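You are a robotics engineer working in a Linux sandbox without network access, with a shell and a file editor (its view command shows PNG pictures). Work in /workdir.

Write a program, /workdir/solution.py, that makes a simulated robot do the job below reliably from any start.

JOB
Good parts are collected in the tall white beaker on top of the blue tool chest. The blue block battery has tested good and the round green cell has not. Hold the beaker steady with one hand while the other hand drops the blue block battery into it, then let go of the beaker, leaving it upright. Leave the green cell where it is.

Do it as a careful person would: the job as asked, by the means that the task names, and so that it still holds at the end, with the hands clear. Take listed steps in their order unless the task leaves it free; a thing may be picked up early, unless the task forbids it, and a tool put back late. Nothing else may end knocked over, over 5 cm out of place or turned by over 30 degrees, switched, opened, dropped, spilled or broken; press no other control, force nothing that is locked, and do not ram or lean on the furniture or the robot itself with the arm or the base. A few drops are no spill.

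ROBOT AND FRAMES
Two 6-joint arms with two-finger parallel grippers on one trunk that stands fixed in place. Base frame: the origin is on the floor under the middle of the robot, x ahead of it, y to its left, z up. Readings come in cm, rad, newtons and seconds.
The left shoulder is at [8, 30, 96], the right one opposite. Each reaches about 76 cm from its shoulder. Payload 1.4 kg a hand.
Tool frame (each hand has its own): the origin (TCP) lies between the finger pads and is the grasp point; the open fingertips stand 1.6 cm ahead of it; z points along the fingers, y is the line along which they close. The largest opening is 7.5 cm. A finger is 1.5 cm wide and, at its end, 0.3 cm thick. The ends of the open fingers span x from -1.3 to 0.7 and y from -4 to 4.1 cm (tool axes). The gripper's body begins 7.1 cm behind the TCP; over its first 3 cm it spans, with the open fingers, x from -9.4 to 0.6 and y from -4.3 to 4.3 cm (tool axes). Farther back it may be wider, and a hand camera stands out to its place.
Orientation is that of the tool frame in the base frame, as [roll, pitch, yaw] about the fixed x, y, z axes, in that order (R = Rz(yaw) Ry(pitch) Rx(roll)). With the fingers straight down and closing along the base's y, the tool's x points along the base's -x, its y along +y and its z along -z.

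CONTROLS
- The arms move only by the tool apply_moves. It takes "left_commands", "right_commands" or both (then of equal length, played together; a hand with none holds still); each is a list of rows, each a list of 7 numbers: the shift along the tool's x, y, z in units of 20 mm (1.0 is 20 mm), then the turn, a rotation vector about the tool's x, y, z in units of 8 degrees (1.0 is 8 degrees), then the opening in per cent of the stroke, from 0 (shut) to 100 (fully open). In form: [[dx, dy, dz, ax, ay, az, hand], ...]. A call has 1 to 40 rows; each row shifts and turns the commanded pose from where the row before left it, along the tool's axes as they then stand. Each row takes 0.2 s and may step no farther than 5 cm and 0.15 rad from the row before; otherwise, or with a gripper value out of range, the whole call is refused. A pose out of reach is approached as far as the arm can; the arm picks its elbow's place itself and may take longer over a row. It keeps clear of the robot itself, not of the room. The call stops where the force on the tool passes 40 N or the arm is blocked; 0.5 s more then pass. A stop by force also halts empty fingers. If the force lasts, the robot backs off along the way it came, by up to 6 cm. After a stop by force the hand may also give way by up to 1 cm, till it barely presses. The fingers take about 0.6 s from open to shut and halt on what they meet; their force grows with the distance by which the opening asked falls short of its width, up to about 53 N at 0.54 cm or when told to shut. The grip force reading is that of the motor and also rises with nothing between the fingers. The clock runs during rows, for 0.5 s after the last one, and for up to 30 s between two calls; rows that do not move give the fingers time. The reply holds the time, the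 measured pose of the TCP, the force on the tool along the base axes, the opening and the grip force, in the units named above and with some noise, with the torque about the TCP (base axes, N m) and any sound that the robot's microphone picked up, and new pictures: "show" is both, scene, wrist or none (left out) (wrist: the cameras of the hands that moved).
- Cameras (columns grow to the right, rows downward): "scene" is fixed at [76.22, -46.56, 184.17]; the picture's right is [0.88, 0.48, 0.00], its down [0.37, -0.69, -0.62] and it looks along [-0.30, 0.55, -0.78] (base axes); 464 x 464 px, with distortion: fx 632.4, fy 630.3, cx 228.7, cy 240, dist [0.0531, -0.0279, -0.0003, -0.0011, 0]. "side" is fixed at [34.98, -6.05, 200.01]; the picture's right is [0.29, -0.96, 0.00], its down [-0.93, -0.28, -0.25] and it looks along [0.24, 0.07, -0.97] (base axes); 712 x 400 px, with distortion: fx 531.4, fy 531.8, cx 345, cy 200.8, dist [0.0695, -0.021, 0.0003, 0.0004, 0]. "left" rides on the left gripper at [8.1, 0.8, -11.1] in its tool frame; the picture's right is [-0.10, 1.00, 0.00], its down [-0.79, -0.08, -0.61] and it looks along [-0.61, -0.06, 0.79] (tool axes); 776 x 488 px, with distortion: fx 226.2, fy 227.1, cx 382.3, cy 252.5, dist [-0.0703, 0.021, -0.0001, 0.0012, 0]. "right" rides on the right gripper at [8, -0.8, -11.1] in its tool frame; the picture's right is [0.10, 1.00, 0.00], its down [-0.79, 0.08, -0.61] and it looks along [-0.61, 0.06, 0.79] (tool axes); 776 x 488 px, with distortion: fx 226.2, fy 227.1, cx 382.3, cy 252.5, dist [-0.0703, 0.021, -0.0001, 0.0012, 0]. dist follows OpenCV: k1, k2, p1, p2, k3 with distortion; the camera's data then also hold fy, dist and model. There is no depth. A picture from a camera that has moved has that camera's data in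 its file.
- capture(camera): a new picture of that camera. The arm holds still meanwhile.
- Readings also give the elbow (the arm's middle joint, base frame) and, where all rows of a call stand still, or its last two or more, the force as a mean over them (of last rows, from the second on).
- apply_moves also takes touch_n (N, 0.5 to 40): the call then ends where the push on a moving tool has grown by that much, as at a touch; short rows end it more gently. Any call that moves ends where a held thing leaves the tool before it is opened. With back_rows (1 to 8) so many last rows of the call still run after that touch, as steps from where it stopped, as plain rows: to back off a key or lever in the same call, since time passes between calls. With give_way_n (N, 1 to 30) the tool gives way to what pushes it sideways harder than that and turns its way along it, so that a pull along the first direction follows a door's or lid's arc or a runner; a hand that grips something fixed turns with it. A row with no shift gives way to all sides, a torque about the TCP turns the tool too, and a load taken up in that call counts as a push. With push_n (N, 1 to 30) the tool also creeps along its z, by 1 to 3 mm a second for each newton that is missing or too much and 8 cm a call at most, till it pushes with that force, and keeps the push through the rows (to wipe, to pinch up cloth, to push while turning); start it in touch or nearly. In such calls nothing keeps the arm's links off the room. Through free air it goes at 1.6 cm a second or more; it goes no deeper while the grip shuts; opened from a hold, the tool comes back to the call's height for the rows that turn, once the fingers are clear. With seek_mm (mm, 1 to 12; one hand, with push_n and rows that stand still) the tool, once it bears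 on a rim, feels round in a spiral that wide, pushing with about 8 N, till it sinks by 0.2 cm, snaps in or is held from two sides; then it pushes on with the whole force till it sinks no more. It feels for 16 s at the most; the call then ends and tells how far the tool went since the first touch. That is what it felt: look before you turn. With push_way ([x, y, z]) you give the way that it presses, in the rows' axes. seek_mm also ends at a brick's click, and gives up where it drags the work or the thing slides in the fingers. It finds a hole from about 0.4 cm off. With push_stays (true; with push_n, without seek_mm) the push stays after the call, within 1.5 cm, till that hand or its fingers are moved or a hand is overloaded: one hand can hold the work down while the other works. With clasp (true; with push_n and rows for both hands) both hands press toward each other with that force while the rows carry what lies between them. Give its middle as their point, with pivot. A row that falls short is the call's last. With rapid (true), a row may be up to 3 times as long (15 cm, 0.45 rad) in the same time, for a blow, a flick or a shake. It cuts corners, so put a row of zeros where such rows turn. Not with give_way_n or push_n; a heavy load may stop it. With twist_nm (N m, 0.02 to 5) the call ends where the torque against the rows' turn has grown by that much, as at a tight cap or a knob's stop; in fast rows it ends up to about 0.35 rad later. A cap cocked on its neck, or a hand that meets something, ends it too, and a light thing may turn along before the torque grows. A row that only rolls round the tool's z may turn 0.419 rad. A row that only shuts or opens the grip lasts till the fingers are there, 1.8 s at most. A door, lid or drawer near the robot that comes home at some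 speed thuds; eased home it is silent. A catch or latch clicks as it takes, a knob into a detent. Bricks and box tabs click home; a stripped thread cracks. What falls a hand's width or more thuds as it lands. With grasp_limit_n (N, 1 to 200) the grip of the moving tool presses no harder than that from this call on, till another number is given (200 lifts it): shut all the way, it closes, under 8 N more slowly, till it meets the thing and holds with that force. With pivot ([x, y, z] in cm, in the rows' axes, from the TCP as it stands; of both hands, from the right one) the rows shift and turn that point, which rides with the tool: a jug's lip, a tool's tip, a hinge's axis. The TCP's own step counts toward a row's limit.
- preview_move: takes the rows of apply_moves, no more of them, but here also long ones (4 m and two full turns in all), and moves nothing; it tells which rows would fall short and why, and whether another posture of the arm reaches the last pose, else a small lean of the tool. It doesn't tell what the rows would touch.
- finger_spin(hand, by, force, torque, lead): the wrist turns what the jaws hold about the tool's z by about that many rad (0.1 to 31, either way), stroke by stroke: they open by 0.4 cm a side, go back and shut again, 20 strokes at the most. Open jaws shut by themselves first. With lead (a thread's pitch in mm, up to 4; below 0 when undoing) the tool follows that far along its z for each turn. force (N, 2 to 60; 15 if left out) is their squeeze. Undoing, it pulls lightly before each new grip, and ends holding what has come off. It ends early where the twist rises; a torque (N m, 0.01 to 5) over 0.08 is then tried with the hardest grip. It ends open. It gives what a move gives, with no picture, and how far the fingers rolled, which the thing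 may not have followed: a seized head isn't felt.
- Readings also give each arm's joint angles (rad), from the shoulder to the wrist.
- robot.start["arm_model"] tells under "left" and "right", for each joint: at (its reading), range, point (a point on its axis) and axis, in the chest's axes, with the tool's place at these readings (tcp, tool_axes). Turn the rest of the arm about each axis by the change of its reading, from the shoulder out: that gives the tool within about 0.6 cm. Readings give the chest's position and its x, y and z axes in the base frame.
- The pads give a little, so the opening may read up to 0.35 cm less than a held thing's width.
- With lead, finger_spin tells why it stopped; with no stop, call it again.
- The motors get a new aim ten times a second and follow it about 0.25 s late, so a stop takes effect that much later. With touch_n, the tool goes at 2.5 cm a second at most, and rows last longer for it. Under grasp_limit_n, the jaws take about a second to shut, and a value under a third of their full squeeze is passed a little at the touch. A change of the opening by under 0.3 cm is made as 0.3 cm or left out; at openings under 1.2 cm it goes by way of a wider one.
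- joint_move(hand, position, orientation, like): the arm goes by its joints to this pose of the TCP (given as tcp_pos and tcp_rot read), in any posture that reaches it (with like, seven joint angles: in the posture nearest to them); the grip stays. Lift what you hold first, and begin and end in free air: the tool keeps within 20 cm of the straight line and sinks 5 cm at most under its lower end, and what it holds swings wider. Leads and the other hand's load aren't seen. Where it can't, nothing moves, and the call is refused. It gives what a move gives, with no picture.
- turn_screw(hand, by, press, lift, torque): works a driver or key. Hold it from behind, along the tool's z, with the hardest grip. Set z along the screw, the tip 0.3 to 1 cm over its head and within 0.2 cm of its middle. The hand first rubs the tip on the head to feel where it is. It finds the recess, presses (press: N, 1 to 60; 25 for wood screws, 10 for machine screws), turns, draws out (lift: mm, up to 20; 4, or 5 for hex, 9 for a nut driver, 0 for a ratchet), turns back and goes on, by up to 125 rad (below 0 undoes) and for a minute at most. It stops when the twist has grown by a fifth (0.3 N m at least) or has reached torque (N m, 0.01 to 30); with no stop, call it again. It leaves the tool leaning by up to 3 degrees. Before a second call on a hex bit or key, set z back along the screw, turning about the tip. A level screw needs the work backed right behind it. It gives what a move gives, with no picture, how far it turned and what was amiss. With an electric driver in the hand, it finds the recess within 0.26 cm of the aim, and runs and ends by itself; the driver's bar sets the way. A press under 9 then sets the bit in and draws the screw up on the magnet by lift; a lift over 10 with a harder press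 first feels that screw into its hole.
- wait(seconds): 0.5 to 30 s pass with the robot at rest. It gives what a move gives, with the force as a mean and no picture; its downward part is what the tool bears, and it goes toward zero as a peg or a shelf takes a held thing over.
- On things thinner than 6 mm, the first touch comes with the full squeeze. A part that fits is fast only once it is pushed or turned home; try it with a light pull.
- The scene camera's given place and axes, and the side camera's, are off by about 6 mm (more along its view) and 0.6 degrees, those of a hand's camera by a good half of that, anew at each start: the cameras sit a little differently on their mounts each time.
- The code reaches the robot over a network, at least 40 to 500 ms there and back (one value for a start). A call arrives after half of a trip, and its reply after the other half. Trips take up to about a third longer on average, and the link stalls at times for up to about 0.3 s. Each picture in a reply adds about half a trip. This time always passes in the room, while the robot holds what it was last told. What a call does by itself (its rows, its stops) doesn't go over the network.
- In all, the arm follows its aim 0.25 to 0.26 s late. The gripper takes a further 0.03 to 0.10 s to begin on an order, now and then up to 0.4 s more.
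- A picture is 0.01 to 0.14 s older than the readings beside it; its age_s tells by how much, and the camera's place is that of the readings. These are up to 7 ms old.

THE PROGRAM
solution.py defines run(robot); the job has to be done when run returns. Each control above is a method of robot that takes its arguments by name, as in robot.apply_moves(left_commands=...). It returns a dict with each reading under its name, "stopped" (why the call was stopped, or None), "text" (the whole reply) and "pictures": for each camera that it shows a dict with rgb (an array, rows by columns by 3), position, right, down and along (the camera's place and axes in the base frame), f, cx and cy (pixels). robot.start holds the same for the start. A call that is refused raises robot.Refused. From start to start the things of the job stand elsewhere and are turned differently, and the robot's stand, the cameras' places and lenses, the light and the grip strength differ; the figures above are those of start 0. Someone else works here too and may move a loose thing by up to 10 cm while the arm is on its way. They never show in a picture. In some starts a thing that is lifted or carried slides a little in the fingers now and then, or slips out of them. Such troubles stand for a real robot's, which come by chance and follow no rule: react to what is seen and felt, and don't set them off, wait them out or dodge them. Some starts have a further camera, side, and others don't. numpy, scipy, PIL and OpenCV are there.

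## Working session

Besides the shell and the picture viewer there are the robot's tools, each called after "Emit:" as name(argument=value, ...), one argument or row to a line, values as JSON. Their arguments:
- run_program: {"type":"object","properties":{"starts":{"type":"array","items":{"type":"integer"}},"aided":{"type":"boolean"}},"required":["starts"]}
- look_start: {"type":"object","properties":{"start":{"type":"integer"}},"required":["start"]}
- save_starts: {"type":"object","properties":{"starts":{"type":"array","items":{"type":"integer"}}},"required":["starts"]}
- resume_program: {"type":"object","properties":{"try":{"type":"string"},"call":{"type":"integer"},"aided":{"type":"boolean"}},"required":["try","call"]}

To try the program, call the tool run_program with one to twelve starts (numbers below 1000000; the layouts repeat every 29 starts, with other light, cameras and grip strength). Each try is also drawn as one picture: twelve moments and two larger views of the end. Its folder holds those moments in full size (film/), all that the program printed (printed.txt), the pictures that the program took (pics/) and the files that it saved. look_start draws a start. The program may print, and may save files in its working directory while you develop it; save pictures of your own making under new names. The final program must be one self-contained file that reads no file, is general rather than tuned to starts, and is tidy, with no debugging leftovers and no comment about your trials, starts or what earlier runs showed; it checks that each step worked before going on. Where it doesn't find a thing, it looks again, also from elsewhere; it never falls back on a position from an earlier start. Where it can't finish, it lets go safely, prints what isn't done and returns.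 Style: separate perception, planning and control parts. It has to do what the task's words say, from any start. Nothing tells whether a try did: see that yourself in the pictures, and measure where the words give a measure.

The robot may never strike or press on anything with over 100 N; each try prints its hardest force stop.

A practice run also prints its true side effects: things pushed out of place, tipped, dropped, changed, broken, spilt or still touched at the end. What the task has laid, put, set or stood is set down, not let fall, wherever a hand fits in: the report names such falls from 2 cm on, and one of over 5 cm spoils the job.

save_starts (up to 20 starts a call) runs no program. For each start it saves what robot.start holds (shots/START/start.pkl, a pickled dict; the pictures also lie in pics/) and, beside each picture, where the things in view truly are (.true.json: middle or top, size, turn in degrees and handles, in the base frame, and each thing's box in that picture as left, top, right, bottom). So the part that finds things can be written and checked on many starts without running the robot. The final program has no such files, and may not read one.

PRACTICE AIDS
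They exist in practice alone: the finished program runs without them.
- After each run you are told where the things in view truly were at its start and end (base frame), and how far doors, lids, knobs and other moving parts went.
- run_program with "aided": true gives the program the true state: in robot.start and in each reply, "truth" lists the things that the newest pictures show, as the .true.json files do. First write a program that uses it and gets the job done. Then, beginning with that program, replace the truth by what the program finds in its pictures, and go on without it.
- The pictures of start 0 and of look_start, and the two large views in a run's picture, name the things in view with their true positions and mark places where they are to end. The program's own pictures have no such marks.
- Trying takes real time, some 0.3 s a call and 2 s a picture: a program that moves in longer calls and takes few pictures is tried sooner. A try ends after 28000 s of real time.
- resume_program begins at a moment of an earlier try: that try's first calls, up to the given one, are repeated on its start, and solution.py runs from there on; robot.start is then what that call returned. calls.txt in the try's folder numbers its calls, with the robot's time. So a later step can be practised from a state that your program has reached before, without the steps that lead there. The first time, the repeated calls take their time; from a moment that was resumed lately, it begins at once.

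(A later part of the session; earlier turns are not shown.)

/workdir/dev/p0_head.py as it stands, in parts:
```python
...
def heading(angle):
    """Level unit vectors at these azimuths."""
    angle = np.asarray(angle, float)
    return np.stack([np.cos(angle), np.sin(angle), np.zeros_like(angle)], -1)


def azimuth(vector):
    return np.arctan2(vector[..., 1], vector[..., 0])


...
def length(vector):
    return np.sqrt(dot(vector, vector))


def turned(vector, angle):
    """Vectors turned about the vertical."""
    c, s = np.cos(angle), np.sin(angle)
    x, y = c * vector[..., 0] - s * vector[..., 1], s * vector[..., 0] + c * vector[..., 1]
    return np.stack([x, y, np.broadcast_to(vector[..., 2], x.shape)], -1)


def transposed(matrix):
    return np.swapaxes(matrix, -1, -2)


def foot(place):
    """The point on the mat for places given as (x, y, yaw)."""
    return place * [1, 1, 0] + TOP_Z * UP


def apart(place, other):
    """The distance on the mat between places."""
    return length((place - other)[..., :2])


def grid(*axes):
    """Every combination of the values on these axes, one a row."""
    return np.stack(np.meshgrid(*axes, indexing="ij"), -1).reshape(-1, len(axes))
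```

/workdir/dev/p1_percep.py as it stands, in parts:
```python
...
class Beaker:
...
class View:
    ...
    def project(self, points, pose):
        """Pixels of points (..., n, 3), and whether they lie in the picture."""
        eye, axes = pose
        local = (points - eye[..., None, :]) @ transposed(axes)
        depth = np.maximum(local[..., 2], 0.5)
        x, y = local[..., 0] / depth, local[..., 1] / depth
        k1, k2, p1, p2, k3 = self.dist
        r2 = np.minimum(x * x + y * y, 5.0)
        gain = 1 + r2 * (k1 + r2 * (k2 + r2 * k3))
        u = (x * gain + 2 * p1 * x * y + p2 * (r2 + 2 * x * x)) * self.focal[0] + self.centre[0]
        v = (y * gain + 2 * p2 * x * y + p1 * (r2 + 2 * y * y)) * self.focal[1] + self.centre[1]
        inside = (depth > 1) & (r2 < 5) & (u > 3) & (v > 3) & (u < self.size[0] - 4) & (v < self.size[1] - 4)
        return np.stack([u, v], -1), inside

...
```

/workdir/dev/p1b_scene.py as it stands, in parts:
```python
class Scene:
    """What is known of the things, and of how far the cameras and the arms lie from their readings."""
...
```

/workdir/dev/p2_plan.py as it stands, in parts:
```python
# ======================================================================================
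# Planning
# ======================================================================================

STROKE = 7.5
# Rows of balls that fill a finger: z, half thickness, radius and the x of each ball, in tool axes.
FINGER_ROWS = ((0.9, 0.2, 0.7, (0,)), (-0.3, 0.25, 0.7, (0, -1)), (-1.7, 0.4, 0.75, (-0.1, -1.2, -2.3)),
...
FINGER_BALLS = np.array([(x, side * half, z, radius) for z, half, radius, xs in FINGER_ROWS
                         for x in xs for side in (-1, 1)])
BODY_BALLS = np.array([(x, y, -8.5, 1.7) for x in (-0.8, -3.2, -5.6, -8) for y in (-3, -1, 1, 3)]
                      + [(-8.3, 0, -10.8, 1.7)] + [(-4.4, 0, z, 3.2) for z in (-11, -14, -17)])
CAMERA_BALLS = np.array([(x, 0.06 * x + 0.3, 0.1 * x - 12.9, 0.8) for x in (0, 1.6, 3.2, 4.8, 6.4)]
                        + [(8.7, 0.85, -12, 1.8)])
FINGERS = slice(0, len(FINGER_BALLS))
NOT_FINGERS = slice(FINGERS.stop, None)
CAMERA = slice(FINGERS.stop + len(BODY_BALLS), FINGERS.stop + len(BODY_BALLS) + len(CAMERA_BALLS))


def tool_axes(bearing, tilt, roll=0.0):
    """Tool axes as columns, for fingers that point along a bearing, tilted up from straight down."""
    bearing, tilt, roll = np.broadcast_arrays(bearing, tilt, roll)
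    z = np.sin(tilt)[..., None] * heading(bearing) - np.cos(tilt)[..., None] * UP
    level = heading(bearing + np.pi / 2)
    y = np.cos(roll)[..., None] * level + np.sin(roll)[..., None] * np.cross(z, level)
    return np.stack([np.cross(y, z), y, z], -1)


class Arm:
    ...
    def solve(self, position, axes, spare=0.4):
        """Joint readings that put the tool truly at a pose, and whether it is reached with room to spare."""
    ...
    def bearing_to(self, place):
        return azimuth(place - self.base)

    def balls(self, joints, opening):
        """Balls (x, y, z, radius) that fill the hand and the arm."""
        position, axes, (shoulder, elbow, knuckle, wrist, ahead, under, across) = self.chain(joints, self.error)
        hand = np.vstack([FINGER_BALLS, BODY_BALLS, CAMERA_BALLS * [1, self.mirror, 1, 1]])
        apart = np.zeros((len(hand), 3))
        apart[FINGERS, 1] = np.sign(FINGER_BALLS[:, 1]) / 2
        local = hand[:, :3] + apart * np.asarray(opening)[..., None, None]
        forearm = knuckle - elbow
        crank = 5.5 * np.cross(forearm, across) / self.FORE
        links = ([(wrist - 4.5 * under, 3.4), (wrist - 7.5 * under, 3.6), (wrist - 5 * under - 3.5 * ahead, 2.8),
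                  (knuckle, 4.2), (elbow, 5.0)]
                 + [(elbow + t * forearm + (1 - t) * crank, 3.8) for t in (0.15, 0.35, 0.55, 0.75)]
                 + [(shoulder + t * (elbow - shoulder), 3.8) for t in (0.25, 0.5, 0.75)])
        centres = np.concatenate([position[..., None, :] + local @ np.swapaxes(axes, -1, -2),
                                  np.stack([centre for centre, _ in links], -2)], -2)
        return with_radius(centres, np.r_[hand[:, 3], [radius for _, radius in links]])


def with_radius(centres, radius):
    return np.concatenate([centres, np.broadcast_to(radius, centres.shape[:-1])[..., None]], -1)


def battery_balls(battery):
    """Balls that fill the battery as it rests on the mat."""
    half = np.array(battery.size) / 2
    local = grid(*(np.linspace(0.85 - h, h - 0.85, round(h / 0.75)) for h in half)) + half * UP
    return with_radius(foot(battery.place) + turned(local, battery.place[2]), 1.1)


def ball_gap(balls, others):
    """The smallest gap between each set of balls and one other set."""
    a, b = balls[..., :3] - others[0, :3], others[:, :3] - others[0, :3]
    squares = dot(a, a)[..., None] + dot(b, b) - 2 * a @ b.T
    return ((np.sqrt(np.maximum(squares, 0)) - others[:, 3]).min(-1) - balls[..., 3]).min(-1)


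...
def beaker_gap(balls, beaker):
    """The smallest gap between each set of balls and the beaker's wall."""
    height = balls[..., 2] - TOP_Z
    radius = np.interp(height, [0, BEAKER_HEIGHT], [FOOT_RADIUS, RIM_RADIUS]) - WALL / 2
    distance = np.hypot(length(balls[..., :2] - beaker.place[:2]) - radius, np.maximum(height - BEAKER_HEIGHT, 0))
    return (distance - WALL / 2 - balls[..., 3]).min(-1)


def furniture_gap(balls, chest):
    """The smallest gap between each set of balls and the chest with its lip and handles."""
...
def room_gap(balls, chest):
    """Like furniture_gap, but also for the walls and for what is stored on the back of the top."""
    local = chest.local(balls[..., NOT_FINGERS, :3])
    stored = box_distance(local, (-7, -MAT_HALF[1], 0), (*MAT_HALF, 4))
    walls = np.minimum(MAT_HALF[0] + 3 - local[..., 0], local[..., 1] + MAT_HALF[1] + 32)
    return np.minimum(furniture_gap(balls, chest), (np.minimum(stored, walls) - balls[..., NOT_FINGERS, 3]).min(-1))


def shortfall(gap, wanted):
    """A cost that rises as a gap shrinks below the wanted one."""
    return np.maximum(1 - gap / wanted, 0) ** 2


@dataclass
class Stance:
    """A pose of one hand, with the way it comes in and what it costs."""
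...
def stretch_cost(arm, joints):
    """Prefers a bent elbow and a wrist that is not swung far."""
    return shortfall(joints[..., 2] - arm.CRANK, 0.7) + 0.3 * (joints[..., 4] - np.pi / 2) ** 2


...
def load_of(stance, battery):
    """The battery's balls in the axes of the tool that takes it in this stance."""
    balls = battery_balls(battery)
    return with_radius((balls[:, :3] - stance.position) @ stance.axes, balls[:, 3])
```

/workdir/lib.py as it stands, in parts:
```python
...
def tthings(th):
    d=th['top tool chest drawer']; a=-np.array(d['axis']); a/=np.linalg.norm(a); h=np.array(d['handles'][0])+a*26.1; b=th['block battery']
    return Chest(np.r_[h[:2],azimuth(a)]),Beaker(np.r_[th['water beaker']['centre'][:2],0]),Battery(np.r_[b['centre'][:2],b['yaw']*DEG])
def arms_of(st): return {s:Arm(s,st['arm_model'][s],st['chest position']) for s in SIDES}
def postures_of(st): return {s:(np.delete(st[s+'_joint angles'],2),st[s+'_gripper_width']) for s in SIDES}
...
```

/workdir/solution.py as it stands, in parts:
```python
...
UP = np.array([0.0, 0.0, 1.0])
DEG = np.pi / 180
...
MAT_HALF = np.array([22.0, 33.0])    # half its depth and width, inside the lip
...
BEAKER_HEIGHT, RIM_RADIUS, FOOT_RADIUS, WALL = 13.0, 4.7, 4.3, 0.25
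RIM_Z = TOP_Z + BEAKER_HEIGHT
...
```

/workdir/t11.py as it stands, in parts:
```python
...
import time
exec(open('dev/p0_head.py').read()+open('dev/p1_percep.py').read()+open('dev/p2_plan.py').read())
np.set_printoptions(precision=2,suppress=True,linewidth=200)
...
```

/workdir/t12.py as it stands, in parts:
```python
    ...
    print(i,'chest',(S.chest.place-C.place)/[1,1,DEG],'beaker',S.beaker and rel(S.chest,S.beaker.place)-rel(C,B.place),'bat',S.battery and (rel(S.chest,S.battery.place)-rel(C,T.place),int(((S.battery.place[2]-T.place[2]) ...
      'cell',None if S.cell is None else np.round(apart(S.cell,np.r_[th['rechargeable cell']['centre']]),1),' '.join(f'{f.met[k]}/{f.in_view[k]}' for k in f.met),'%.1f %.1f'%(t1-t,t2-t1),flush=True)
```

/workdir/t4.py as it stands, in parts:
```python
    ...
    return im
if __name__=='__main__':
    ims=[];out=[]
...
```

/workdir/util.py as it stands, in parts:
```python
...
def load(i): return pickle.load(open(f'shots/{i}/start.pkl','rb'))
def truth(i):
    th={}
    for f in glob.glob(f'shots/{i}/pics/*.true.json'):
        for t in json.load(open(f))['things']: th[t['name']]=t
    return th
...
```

```bash
cd /workdir && python3 - <<'EOF'
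s=open('dev/p2_plan.py').read()
s=s.replace("STROKE = 7.5\n","").replace("# Planning\n","# Planning: the arms' kinematics, gaps to the things around, stances and routes\n")
s=s.replace("        apart = np.zeros((len(hand), 3))\n        apart[FINGERS, 1] = np.sign(FINGER_BALLS[:, 1]) / 2\n        local = hand[:, :3] + apart *","        outward = np.zeros((len(hand), 3))\n        outward[FINGERS, 1] = np.sign(FINGER_BALLS[:, 1]) / 2\n        local = hand[:, :3] + outward *")
s=s.replace("np.swapaxes(axes, -1, -2)","transposed(axes)")
s=s[:s.index("@dataclass\nclass Stance")]
s=s.replace('''def ball_gap(balls, others):''','''def cell_balls(place):
    """Balls that cover the cell, whichever way it lies."""
    if place is None:
        return np.zeros((0, 4))
    return with_radius(foot(place) + 0.5 * UP + 2.0 * np.vstack([[0, 0, 0], heading(np.arange(6) * np.pi / 3)]), 1.2)


def ball_gap(balls, others):''').replace('''    a, b = balls[..., :3] - others[0, :3]''','''    if not len(others):
        return np.full(balls.shape[:-2], np.inf)
    a, b = balls[..., :3] - others[0, :3]''')
s=s.replace("CAMERA = slice(FINGERS.stop + len(BODY_BALLS), FINGERS.stop + len(BODY_BALLS) + len(CAMERA_BALLS))",
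"CAMERA = slice(FINGERS.stop + len(BODY_BALLS), FINGERS.stop + len(BODY_BALLS) + len(CAMERA_BALLS))")
s=s.replace("def tool_axes(bearing, tilt, roll=0.0):","def tool_axes(bearing, tilt):").replace("bearing, tilt, roll = np.broadcast_arrays(bearing, tilt, roll)","bearing, tilt = np.broadcast_arrays(bearing, tilt)").replace('''    level = heading(bearing + np.pi / 2)
    y = np.cos(roll)[..., None] * level + np.sin(roll)[..., None] * np.cross(z, level)
''','''    y = heading(bearing + np.pi / 2)
''')
open('dev/p2_plan.py','w').write(s)
EOF
cat > dev/p2b_stance.py <<'EOF'
@dataclass
class Stance:
    """A pose of one hand at a thing that stands at place, with the way out of it and what it costs."""
    position: np.ndarray
    axes: np.ndarray
    way_out: np.ndarray
    opening: float
    cost: float
    place: np.ndarray

    def backed(self, distance):
        return self.position + distance * self.way_out, self.axes

    def at(self, place):
        """The same stance for the thing at another place."""
        turn = place[2] - self.place[2]
        return replace(self, position=foot(place) + turned(self.position - foot(self.place), turn), place=place,
                       axes=turned(self.axes.T, turn).T, way_out=turned(self.way_out, turn))


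class Options:
    """The cheapest of many stances, each with the balls that the hand and its load take up in it."""

    def __init__(self, place, position, axes, way_out, opening, cost, balls, most):
        order = [i for i in np.argsort(cost)[:most] if np.isfinite(cost[i])]
        opening = np.broadcast_to(opening, cost.shape)
        self.stances = [Stance(position[i], axes[i], way_out[i], opening[i], cost[i], place) for i in order]
        self.cost, self.balls = cost[order], balls[order]

    def best(self, obstacles):
        """The cheapest stance that keeps clear of these balls, or None."""
        if not self.stances:
            return None
        gap = ball_gap(self.balls, obstacles)
        cost = np.where(gap > 0.9, self.cost + 5 * shortfall(gap, 2.8), np.inf)
        best = np.argmin(cost)
        return replace(self.stances[best], cost=cost[best]) if np.isfinite(cost[best]) else None


def within_reach(arm, position, axes, way_out, distances):
    """Which poses are in reach all along their way out, and the joint readings along it for those."""
    points = position[:, None] + np.array(distances)[:, None] * way_out[:, None]
    joints, ok = arm.solve(points, axes[:, None])
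    keep = np.flatnonzero(ok.all(1))
    return keep, joints[keep]


def stretch_cost(arm, joints):
    """Prefers a bent elbow and a wrist that is not swung far."""
    return shortfall(joints[..., 2] - arm.CRANK, 0.7) + 0.3 * (joints[..., 4] - np.pi / 2) ** 2


def flattened(balls):
    return balls.reshape(len(balls), balls.shape[1] * balls.shape[2], 4)


def pinch_options(arm, chest, beaker):
    """Ways to pinch the beaker's wall, with the fingers lying along the rim as they come down on it."""
    side, swing, tilt = grid([-1, 1], np.arange(-60, 61, 10) * DEG, np.arange(45, 85, 3) * DEG).T
    bearing = arm.bearing_to(beaker.place) + swing
    axes = tool_axes(bearing, tilt)
    depth = np.minimum(2.0, 4.6 / np.tan(tilt) + 0.1)
    ahead = np.minimum(depth / np.tan(tilt), 1.4 * np.cos(tilt))
    chord = np.minimum(depth * np.tan(tilt), 5.0) + ahead
    sag = RIM_RADIUS - WALL - np.sqrt((RIM_RADIUS - WALL) ** 2 - (chord / 2) ** 2)
    tip = (foot(beaker.place) + (BEAKER_HEIGHT - depth)[:, None] * UP + (chord / 2 - ahead)[:, None] * heading(bearing)
           + (side * (RIM_RADIUS - 0.05 - (WALL + sag) / 2))[:, None] * axes[..., 1])
    position = tip - axes @ FINGERTIP
    way_out = np.cos(0.55) * UP - np.sin(0.55) * heading(bearing)
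    opening = WALL + sag + 1.9
    keep, joints = within_reach(arm, position, axes, way_out, (0, 2, 4))
    balls = arm.balls(joints, opening[keep, None])
    room = room_gap(balls, chest).min(1)
    cost = (np.where(room > 1, 3 * shortfall(room, 3), np.inf) + stretch_cost(arm, joints[:, 0])
            + (np.maximum(tilt[keep] - 55 * DEG, 0) / (14 * DEG)) ** 2
            + (np.maximum(tilt[keep] - 75 * DEG, 0) / (3 * DEG)) ** 2)
    return Options(beaker.place, position[keep], axes[keep], way_out[keep], opening[keep], cost, balls[:, 0], 60)


def pick_cost(arm, chest, beaker, position, axes, way_out, opening):
    """For poses at the battery: which are in reach, their cost by how tight they are, and their balls."""
    keep, joints = within_reach(arm, position, axes, way_out, (0, 2.5, 5))
    balls = arm.balls(joints, opening[keep, None])
    under = furniture_gap(balls[..., NOT_FINGERS, :], chest).min(1)
    around = beaker_gap(balls, beaker).min(1)
    free = (under > 0.6) & (around > 0.6) & (room_gap(balls, chest).min(1) > 0)
    cost = np.where(free, 3 * shortfall(under, 3) + 5 * shortfall(around, 2.5), np.inf)
    return keep, cost + stretch_cost(arm, joints[:, 0]), flattened(balls[:, ::2])


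def pick_options(arm, chest, beaker, battery):
    """Ways to take the battery by two opposite faces."""
    quarter, skew, tilt, play, short = grid(range(4), np.arange(-24, 25, 8) * DEG, np.arange(25, 86, 5) * DEG,
                                            [3.0, 1.8], [0.2, 0.9]).T
    bearing = battery.place[2] + quarter * np.pi / 2 + skew
    axes = tool_axes(bearing, tilt)
    width, depth = np.where(quarter % 2, *battery.size[:2]), np.where(quarter % 2, *battery.size[1::-1])
    height = np.maximum(battery.size[2] - 1.3, 0.4 - (axes @ FINGERTIP)[:, 2])
    position = foot(battery.place) + height[:, None] * UP - short[:, None] * heading(bearing)
    way_out = 0.3 * UP - axes[..., 2]
    way_out /= length(way_out)[:, None]
    opening = np.minimum(width * np.cos(skew) + depth * np.abs(np.sin(skew)) + play, STROKE)
    keep, cost, balls = pick_cost(arm, chest, beaker, position, axes, way_out, opening)
    cost += ((skew / (13 * DEG)) ** 2 + 0.4 * (3 - play) + 0.3 * (width - 1.7) + (short - 0.2))[keep]
    return Options(battery.place, position[keep], axes[keep], way_out[keep], opening[keep], cost, balls, 80)


def load_of(stance, battery):
    """The battery's balls in the axes of the tool that takes it in this stance."""
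    balls = battery_balls(battery)
    return with_radius((balls[:, :3] - stance.position) @ stance.axes, balls[:, 3])


def load_balls(load, position, axes):
    return with_radius(position[..., None, :] + load[:, :3] @ transposed(axes), load[:, 3])


def drop_options(arm, chest, beaker, load, opening):
    """Ways to bring a held battery into the beaker's mouth, as low as the fingers allow."""
    swing, tilt, short, aside, rise = grid(np.arange(-45, 46, 15) * DEG, np.arange(50, 111, 7.5) * DEG,
                                           [0, 0.7, 1.4, 2.0], [-1, 0, 1], [-0.5, 0.5, 1.5, 2.5]).T
    bearing = arm.bearing_to(beaker.place) + swing
    axes = tool_axes(bearing, tilt)
    middle = foot(beaker.place) - short[:, None] * heading(bearing) + aside[:, None] * axes[..., 1]
    position = middle - (axes @ load[:, :3].mean(0)) * [1, 1, 0] + (BEAKER_HEIGHT + rise)[:, None] * UP
    way_out = np.cos(0.2) * UP - np.sin(0.2) * heading(bearing)
    keep, joints = within_reach(arm, position, axes, way_out, (0, 5))
    balls = arm.balls(joints[:, 0], opening)
    held = load_balls(load, position[keep], axes[keep])
    inside = RIM_RADIUS - WALL - (apart(held[..., :3], beaker.place) + held[..., 3]).max(1)
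    around = np.minimum(beaker_gap(balls, beaker), room_gap(balls, chest))
    above = (held[..., 2] - held[..., 3]).min(1) - RIM_Z
    cost = np.where((inside > 0.6) & (around > 0.8), 7 * shortfall(inside, 2.2) + 3 * shortfall(around, 1.8), np.inf)
    cost += 0.25 * (above + 3) + 0.5 * stretch_cost(arm, joints[:, 0])
    swept = np.concatenate([balls, held, held - [0, 0, 3, 0]], 1)
    return Options(beaker.place, position[keep], axes[keep], way_out[keep], opening, cost, swept, 250)


@dataclass
class Plan:
    """Who holds the beaker and how, and what has to be moved first, if anything."""
    holder: str
    pinch: Stance
    cost: float
    relay: tuple = None         # the side that first moves the battery, and how it takes it and sets it down
    shift: tuple = None         # the side that first moves the beaker, and how it takes it and sets it down


def other(side):
    return SIDES[1 - SIDES.index(side)]


def cheapest(choices):
    return min(filter(None, choices), key=lambda choice: choice.cost, default=None)


class Planner:
    """Chooses the hands' roles and stances for the things as they stand."""
    RELAY_COST, SHIFT_COST = 5.0, 7.0
    DROP_OPENING = 4.0

    def __init__(self, scene):
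        self.arms, self.chest, self.beaker, self.battery = scene.arms, scene.chest, scene.beaker, scene.battery
        self.cell = cell_balls(scene.cell)

    def plan(self):
        """The cheapest plan; things are moved about first only where the job is awkward as they stand."""
        best = cheapest(self.direct(side, self.beaker, self.battery) for side in SIDES)
        if not best or best.cost > self.RELAY_COST + 2:
            best = cheapest([best] + [self.with_relay(side) for side in SIDES])
        if not best or best.cost > self.SHIFT_COST + 6:
            best = cheapest([best] + [self.with_shift(side) for side in SIDES])
        return best

    def pick(self, side, obstacles):
        return pick_options(self.arms[side], self.chest, self.beaker, self.battery).best(np.vstack([obstacles, self.cell]))

    def drop(self, side, load, obstacles):
        return drop_options(self.arms[side], self.chest, self.beaker, load, self.DROP_OPENING).best(obstacles)

    def direct(self, holder, beaker, battery, tries=12):
        """The best plan in which one hand holds the beaker while the other takes and drops the battery."""
        dropper = self.arms[other(holder)]
        pinches = pinch_options(self.arms[holder], self.chest, beaker)
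        picks = pinches.stances and pick_options(dropper, self.chest, beaker, battery)
        pick = picks and picks.best(self.cell)
        if not pick:
            return None
        drops = drop_options(dropper, self.chest, beaker, load_of(pick, battery), self.DROP_OPENING)
        best = None
        for count, (pinch, balls) in enumerate(zip(pinches.stances, pinches.balls)):
            if not drops.stances or best and (count >= tries or pinch.cost + pick.cost + drops.cost[0] > best.cost):
                break
            stances = drops.best(balls), picks.best(np.vstack([balls, self.cell]))
            if all(stances) and ball_gap(balls, battery_balls(battery)) > 1:
                best = cheapest([best, Plan(holder, pinch, pinch.cost + sum(stance.cost for stance in stances))])
        return best

    def free_places(self, step, radius, balls):
        """Places on the open front part of the mat where a thing of this radius stands clear of these balls."""
        places = self.chest.places(step, radius)
        discs = with_radius(foot(places)[:, None] + UP, radius)
        return places[(self.chest.local(foot(places))[:, 0] < STORED_FROM - radius) & (ball_gap(discs, balls) > 0)]

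    def set_downs(self, side, pick, places):
        """For each place, the best way for a hand that took the battery in this stance to set it down there."""
        arm = self.arms[side]
        swings = np.arange(-30, 31, 15) * DEG
        stances = [pick.at(np.r_[place[:2], arm.bearing_to(place) + swing + pick.place[2] - azimuth(pick.axes[:, 2])])
                   for place in places for swing in swings]
        parts = (np.array([getattr(stance, name) for stance in stances])
                 for name in ("position", "axes", "way_out", "opening"))
        keep, cost, balls = pick_cost(arm, self.chest, self.beaker, *parts)
        cost = np.where(ball_gap(balls, self.cell) > 1, cost, np.inf)
        return [replace(stances[i], cost=value) for i, value in zip(keep, cost) if np.isfinite(value)]

    def with_relay(self, holder):
        """The best plan in which the battery is first set down where the dropping hand can take it."""
        if not pinch_options(self.arms[holder], self.chest, self.beaker).stances:
            return None
        dropper, best = self.arms[other(holder)], None
        places = self.free_places(2.5, 3.5, self.cell)
        places = places[apart(places, self.beaker.place) > RIM_RADIUS + 4.5]
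        for side in SIDES:
            pick = self.pick(side, np.zeros((0, 4)))
            downs = self.set_downs(side, pick, places) if pick else []

            def promise(down):
                off_square = (down.place[2] - dropper.bearing_to(down.place) + np.pi / 4) % (np.pi / 2) - np.pi / 4
                return (down.cost + 0.03 * apart(down.place, pick.place) + 3 * off_square ** 2
                        + (max(apart(down.place, dropper.base) - 56, 0) / 6) ** 2
                        + 4 * shortfall(apart(down.place, self.beaker.place), 16))

            tried = []
            for down in sorted(downs, key=promise):
                if len(tried) < 6 and all(apart(down.place, place) > 4 for place in tried):
                    tried.append(down.place)
                    plan = self.direct(holder, self.beaker, replace(self.battery, place=down.place), 4)
                    if plan:
                        cost = plan.cost + self.RELAY_COST + pick.cost + down.cost
                        best = cheapest([best, replace(plan, cost=cost, relay=(side, pick, down))])
        return best

    def with_shift(self, side):
        """The best plan in which this hand first moves the beaker a little, toward the other hand."""
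        arm, around = self.arms[side], np.vstack([battery_balls(self.battery), self.cell])
        toward = self.arms[other(side)].bearing_to(self.beaker.place) + np.pi
        pinch = pinch_options(arm, self.chest, self.beaker).best(around)
        best = None
        for distance, turn in grid([3.0, 4.4, 7.0, 10.0], np.array([0, -30, 30, -75, 75]) * DEG):
            cost = self.SHIFT_COST + 0.3 * distance + 6 * (distance > 5)
            if not pinch or best and best.cost < cost + 3:
                break
            down = pinch.at(self.beaker.place + distance * heading(toward + turn))
            local = self.chest.local(foot(down.place))
            way = with_radius(foot(np.linspace(pinch.place, down.place, 5)) + UP, FOOT_RADIUS)
            if ((np.abs(local[:2]) < MAT_HALF - FOOT_RADIUS - 0.7).all() and ball_gap(way, around) > 0.8
                    and local[0] < max(STORED_FROM - FOOT_RADIUS, self.chest.local(foot(pinch.place))[0])
                    and arm.solve(*down.backed(4))[1] and arm.solve(*down.backed(0))[1]):
                plan = self.direct(side, Beaker(down.place), self.battery, 4)
                if plan:
                    best = cheapest([best, replace(plan, cost=plan.cost + cost, shift=(side, pinch, down))])
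        return best


EOF
python3 - <<'EOF'
s=open('/workdir/dev/p2_plan.py').read()
s=s.replace("# Rows of balls that","FINGERTIP = np.array([0.65, 0.0, 1.45])      # the corner on the camera's side, in tool axes\nSTORED_FROM = -6.5                           # the chest's depth from which other things are stored on it\n# Rows of balls that").replace("(-7, -MAT_HALF[1], 0)","(STORED_FROM, -MAT_HALF[1], 0)")
open('/workdir/dev/p2_plan.py','w').write(s)
EOF
cat > t13.py <<'EOF'
from lib import *
def desc(st,arm): return 'tilt %2.0f sw %3.0f c %.1f'%(np.arccos(-st.axes[2,2])/DEG,((azimuth(st.axes[:,2])-arm.bearing_to(st.place)+np.pi)%(2*np.pi)-np.pi)/DEG,st.cost)
def scene_of(i):
    st=load(i); th=truth(i); S=Scene(arms_of(st)); S.chest,S.beaker,S.battery=tthings(th); S.cell=np.r_[th['rechargeable cell']['centre'][:2],0]; return S
def show(i,S):
    t=time.time(); P=Planner(S); p=P.plan(); t=time.time()-t
    if not p: print(i,'NO PLAN',round(t,1),flush=True); return
    o=''
    if p.relay: o=f'RELAY {p.relay[0]} pick {desc(p.relay[1],S.arms[p.relay[0]])} down {p.relay[2].place} {desc(p.relay[2],S.arms[p.relay[0]])}'; P.battery=replace(P.battery,place=p.relay[2].place)
    if p.shift: o=f'SHIFT {p.shift[0]} {p.shift[2].place-p.shift[1].place}'; P.beaker=Beaker(p.shift[2].place)
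    A=S.arms[p.holder]; D=S.arms[other(p.holder)]; hb=A.balls(A.solve(*p.pinch.backed(0))[0],1.0); pk=P.pick(D.side,hb); dr=pk and P.drop(D.side,load_of(pk,P.battery),hb)
    print(i,p.holder,'%.1f'%p.cost,'| pinch',desc(p.pinch,A),'side',int(np.sign((p.pinch.position-foot(p.pinch.place))@p.pinch.axes[:,1])),'| pick',pk and desc(pk,D),'| drop',dr and desc(dr,D),dr and round(dr.position[2]-RIM_Z,1),o,'(%.1fs)'%t,flush=True)
if __name__=='__main__':
    for i in eval(sys.argv[1]): show(i,scene_of(i))
EOF
(python3 t13.py "range(0,15)" > v/o1.txt 2>&1 &  python3 t13.py "range(15,29)" > v/o2.txt 2>&1; wait); cat v/o1.txt v/o2.txt
```

```text
0 left 5.2 | pinch tilt 60 sw   0 c 0.3 side 1 | pick tilt 50 sw   6 c 1.7 | drop tilt 80 sw  30 c 1.9 1.5  (0.9s)
1 left 5.7 | pinch tilt 72 sw -20 c 1.8 side 1 | pick tilt 45 sw  40 c 0.1 | drop tilt 65 sw  15 c 1.8 1.5  (5.7s)
2 left 11.0 | pinch tilt 72 sw -20 c 1.7 side 1 | pick tilt 50 sw   0 c 0.0 | drop tilt 72 sw  15 c 2.1 1.5 RELAY right pick tilt 45 sw  10 c 0.0 down [ 57.3  -12.1   -2.81] tilt 45 sw   0 c 0.0 (26.5s)
3 left 8.6 | pinch tilt 78 sw   0 c 4.0 side 1 | pick tilt 70 sw   7 c 2.4 | drop tilt 72 sw  45 c 1.0 1.5  (12.3s)
4 left 10.6 | pinch tilt 66 sw   0 c 0.8 side 1 | pick tilt 50 sw  29 c 6.4 | drop tilt 72 sw  15 c 1.9 2.5  (16.2s)
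5 right 9.6 | pinch tilt 51 sw -10 c 0.0 side -1 | pick tilt 60 sw  26 c 0.1 | drop tilt 95 sw -30 c 2.7 2.5 RELAY right pick tilt 65 sw  20 c 0.4 down [62.3   0.4  -0.03] tilt 65 sw -30 c 0.3 (9.0s)
6 right 10.1 | pinch tilt 57 sw -10 c 0.0 side -1 | pick tilt 45 sw -23 c 0.3 | drop tilt 88 sw -30 c 2.7 2.5 RELAY right pick tilt 50 sw  14 c 0.6 down [57.3   5.4  -2.42] tilt 50 sw  15 c 0.1 (21.3s)
7 left 2.4 | pinch tilt 48 sw   0 c 0.0 side 1 | pick tilt 45 sw   5 c 0.0 | drop tilt 65 sw  30 c 1.2 1.5  (1.2s)
8 left 3.1 | pinch tilt 57 sw   0 c 0.0 side 1 | pick tilt 55 sw   9 c 1.6 | drop tilt 65 sw  30 c 0.8 1.5  (1.2s)
9 NO PLAN 1.4
10 right 14.4 | pinch tilt 72 sw  20 c 1.8 side -1 | pick tilt 80 sw  23 c 0.4 | drop tilt 110 sw   0 c 4.3 2.5 RELAY left pick tilt 75 sw  30 c 1.6 down [57.3  -2.1  -1.73] tilt 75 sw  15 c 0.0 (15.0s)
11 left 3.3 | pinch tilt 60 sw   0 c 0.4 side 1 | pick tilt 65 sw -24 c 0.1 | drop tilt 80 sw  45 c 1.4 1.5  (3.3s)
12 left 2.7 | pinch tilt 45 sw   0 c 0.0 side 1 | pick tilt 40 sw   7 c 0.0 | drop tilt 65 sw  30 c 1.4 1.5  (3.5s)
13 left 6.7 | pinch tilt 69 sw   0 c 1.2 side 1 | pick tilt 55 sw  41 c 2.7 | drop tilt 72 sw  30 c 1.5 1.5  (0.8s)
14 left 9.2 | pinch tilt 75 sw   0 c 2.3 side 1 | pick tilt 60 sw -45 c 0.2 | drop tilt 95 sw  15 c 3.4 2.5  (6.5s)
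15 left 20.6 | pinch tilt 48 sw  10 c 0.0 side 1 | pick tilt 70 sw  13 c 1.2 | drop tilt 95 sw  15 c 2.2 2.5 SHIFT left [-9.05 -4.26  0.  ] (4.8s)
16 left 21.5 | pinch tilt 45 sw  10 c 0.0 side 1 | pick tilt 85 sw  13 c 7.0 | drop tilt 95 sw  15 c 1.7 2.5 RELAY left pick tilt 40 sw -28 c 5.0 down [38.46 35.45  1.06] tilt 40 sw -15 c 0.0 (1.3s)
17 left 5.3 | pinch tilt 72 sw -10 c 1.8 side 1 | pick tilt 35 sw  -3 c 0.8 | drop tilt 58 sw  30 c 1.3 1.5  (1.4s)
18 left 4.0 | pinch tilt 60 sw   0 c 0.4 side 1 | pick tilt 50 sw  56 c 1.3 | drop tilt 65 sw  30 c 1.3 1.5  (0.9s)
19 left 2.7 | pinch tilt 51 sw   0 c 0.0 side 1 | pick tilt 55 sw  48 c 0.2 | drop tilt 72 sw  30 c 1.2 1.5  (4.2s)
20 right 8.9 | pinch tilt 60 sw  20 c 0.4 side -1 | pick tilt 85 sw  11 c 7.0 | drop tilt 88 sw -15 c 0.9 2.5  (26.7s)
21 left 2.1 | pinch tilt 54 sw   0 c 0.0 side 1 | pick tilt 60 sw -20 c 0.3 | drop tilt 72 sw  30 c 1.1 1.5  (2.2s)
22 left 4.0 | pinch tilt 54 sw   0 c 0.0 side 1 | pick tilt 45 sw  15 c 0.4 | drop tilt 80 sw  30 c 2.4 1.5  (0.9s)
23 right 7.6 | pinch tilt 48 sw -30 c 0.0 side -1 | pick tilt 85 sw  43 c 4.3 | drop tilt 88 sw -45 c 2.1 2.5  (33.6s)
24 left 2.5 | pinch tilt 45 sw   0 c 0.0 side 1 | pick tilt 45 sw  52 c 0.2 | drop tilt 65 sw  30 c 1.2 1.5  (1.2s)
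25 left 3.8 | pinch tilt 66 sw   0 c 0.7 side 1 | pick tilt 75 sw -17 c 0.7 | drop tilt 80 sw  45 c 1.1 2.5  (4.3s)
26 right 18.4 | pinch tilt 78 sw   0 c 3.9 side -1 | pick tilt 65 sw -13 c 4.0 | drop tilt 102 sw -15 c 3.1 2.5 RELAY right pick tilt 45 sw  -1 c 0.0 down [ 62.3  -12.1   -2.57] tilt 45 sw  15 c 0.0 (1.4s)
27 left 13.4 | pinch tilt 45 sw -20 c 0.0 side 1 | pick tilt 75 sw  -1 c 0.3 | drop tilt 102 sw   0 c 4.2 2.5 SHIFT left [-1.67 -2.49  0.  ] (4.9s)
28 left 15.9 | pinch tilt 72 sw  10 c 1.6 side 1 | pick tilt 45 sw  -4 c 0.0 | drop tilt 80 sw  30 c 3.1 1.5 SHIFT left [-4.38  0.45  0.  ] (42.0s)
```

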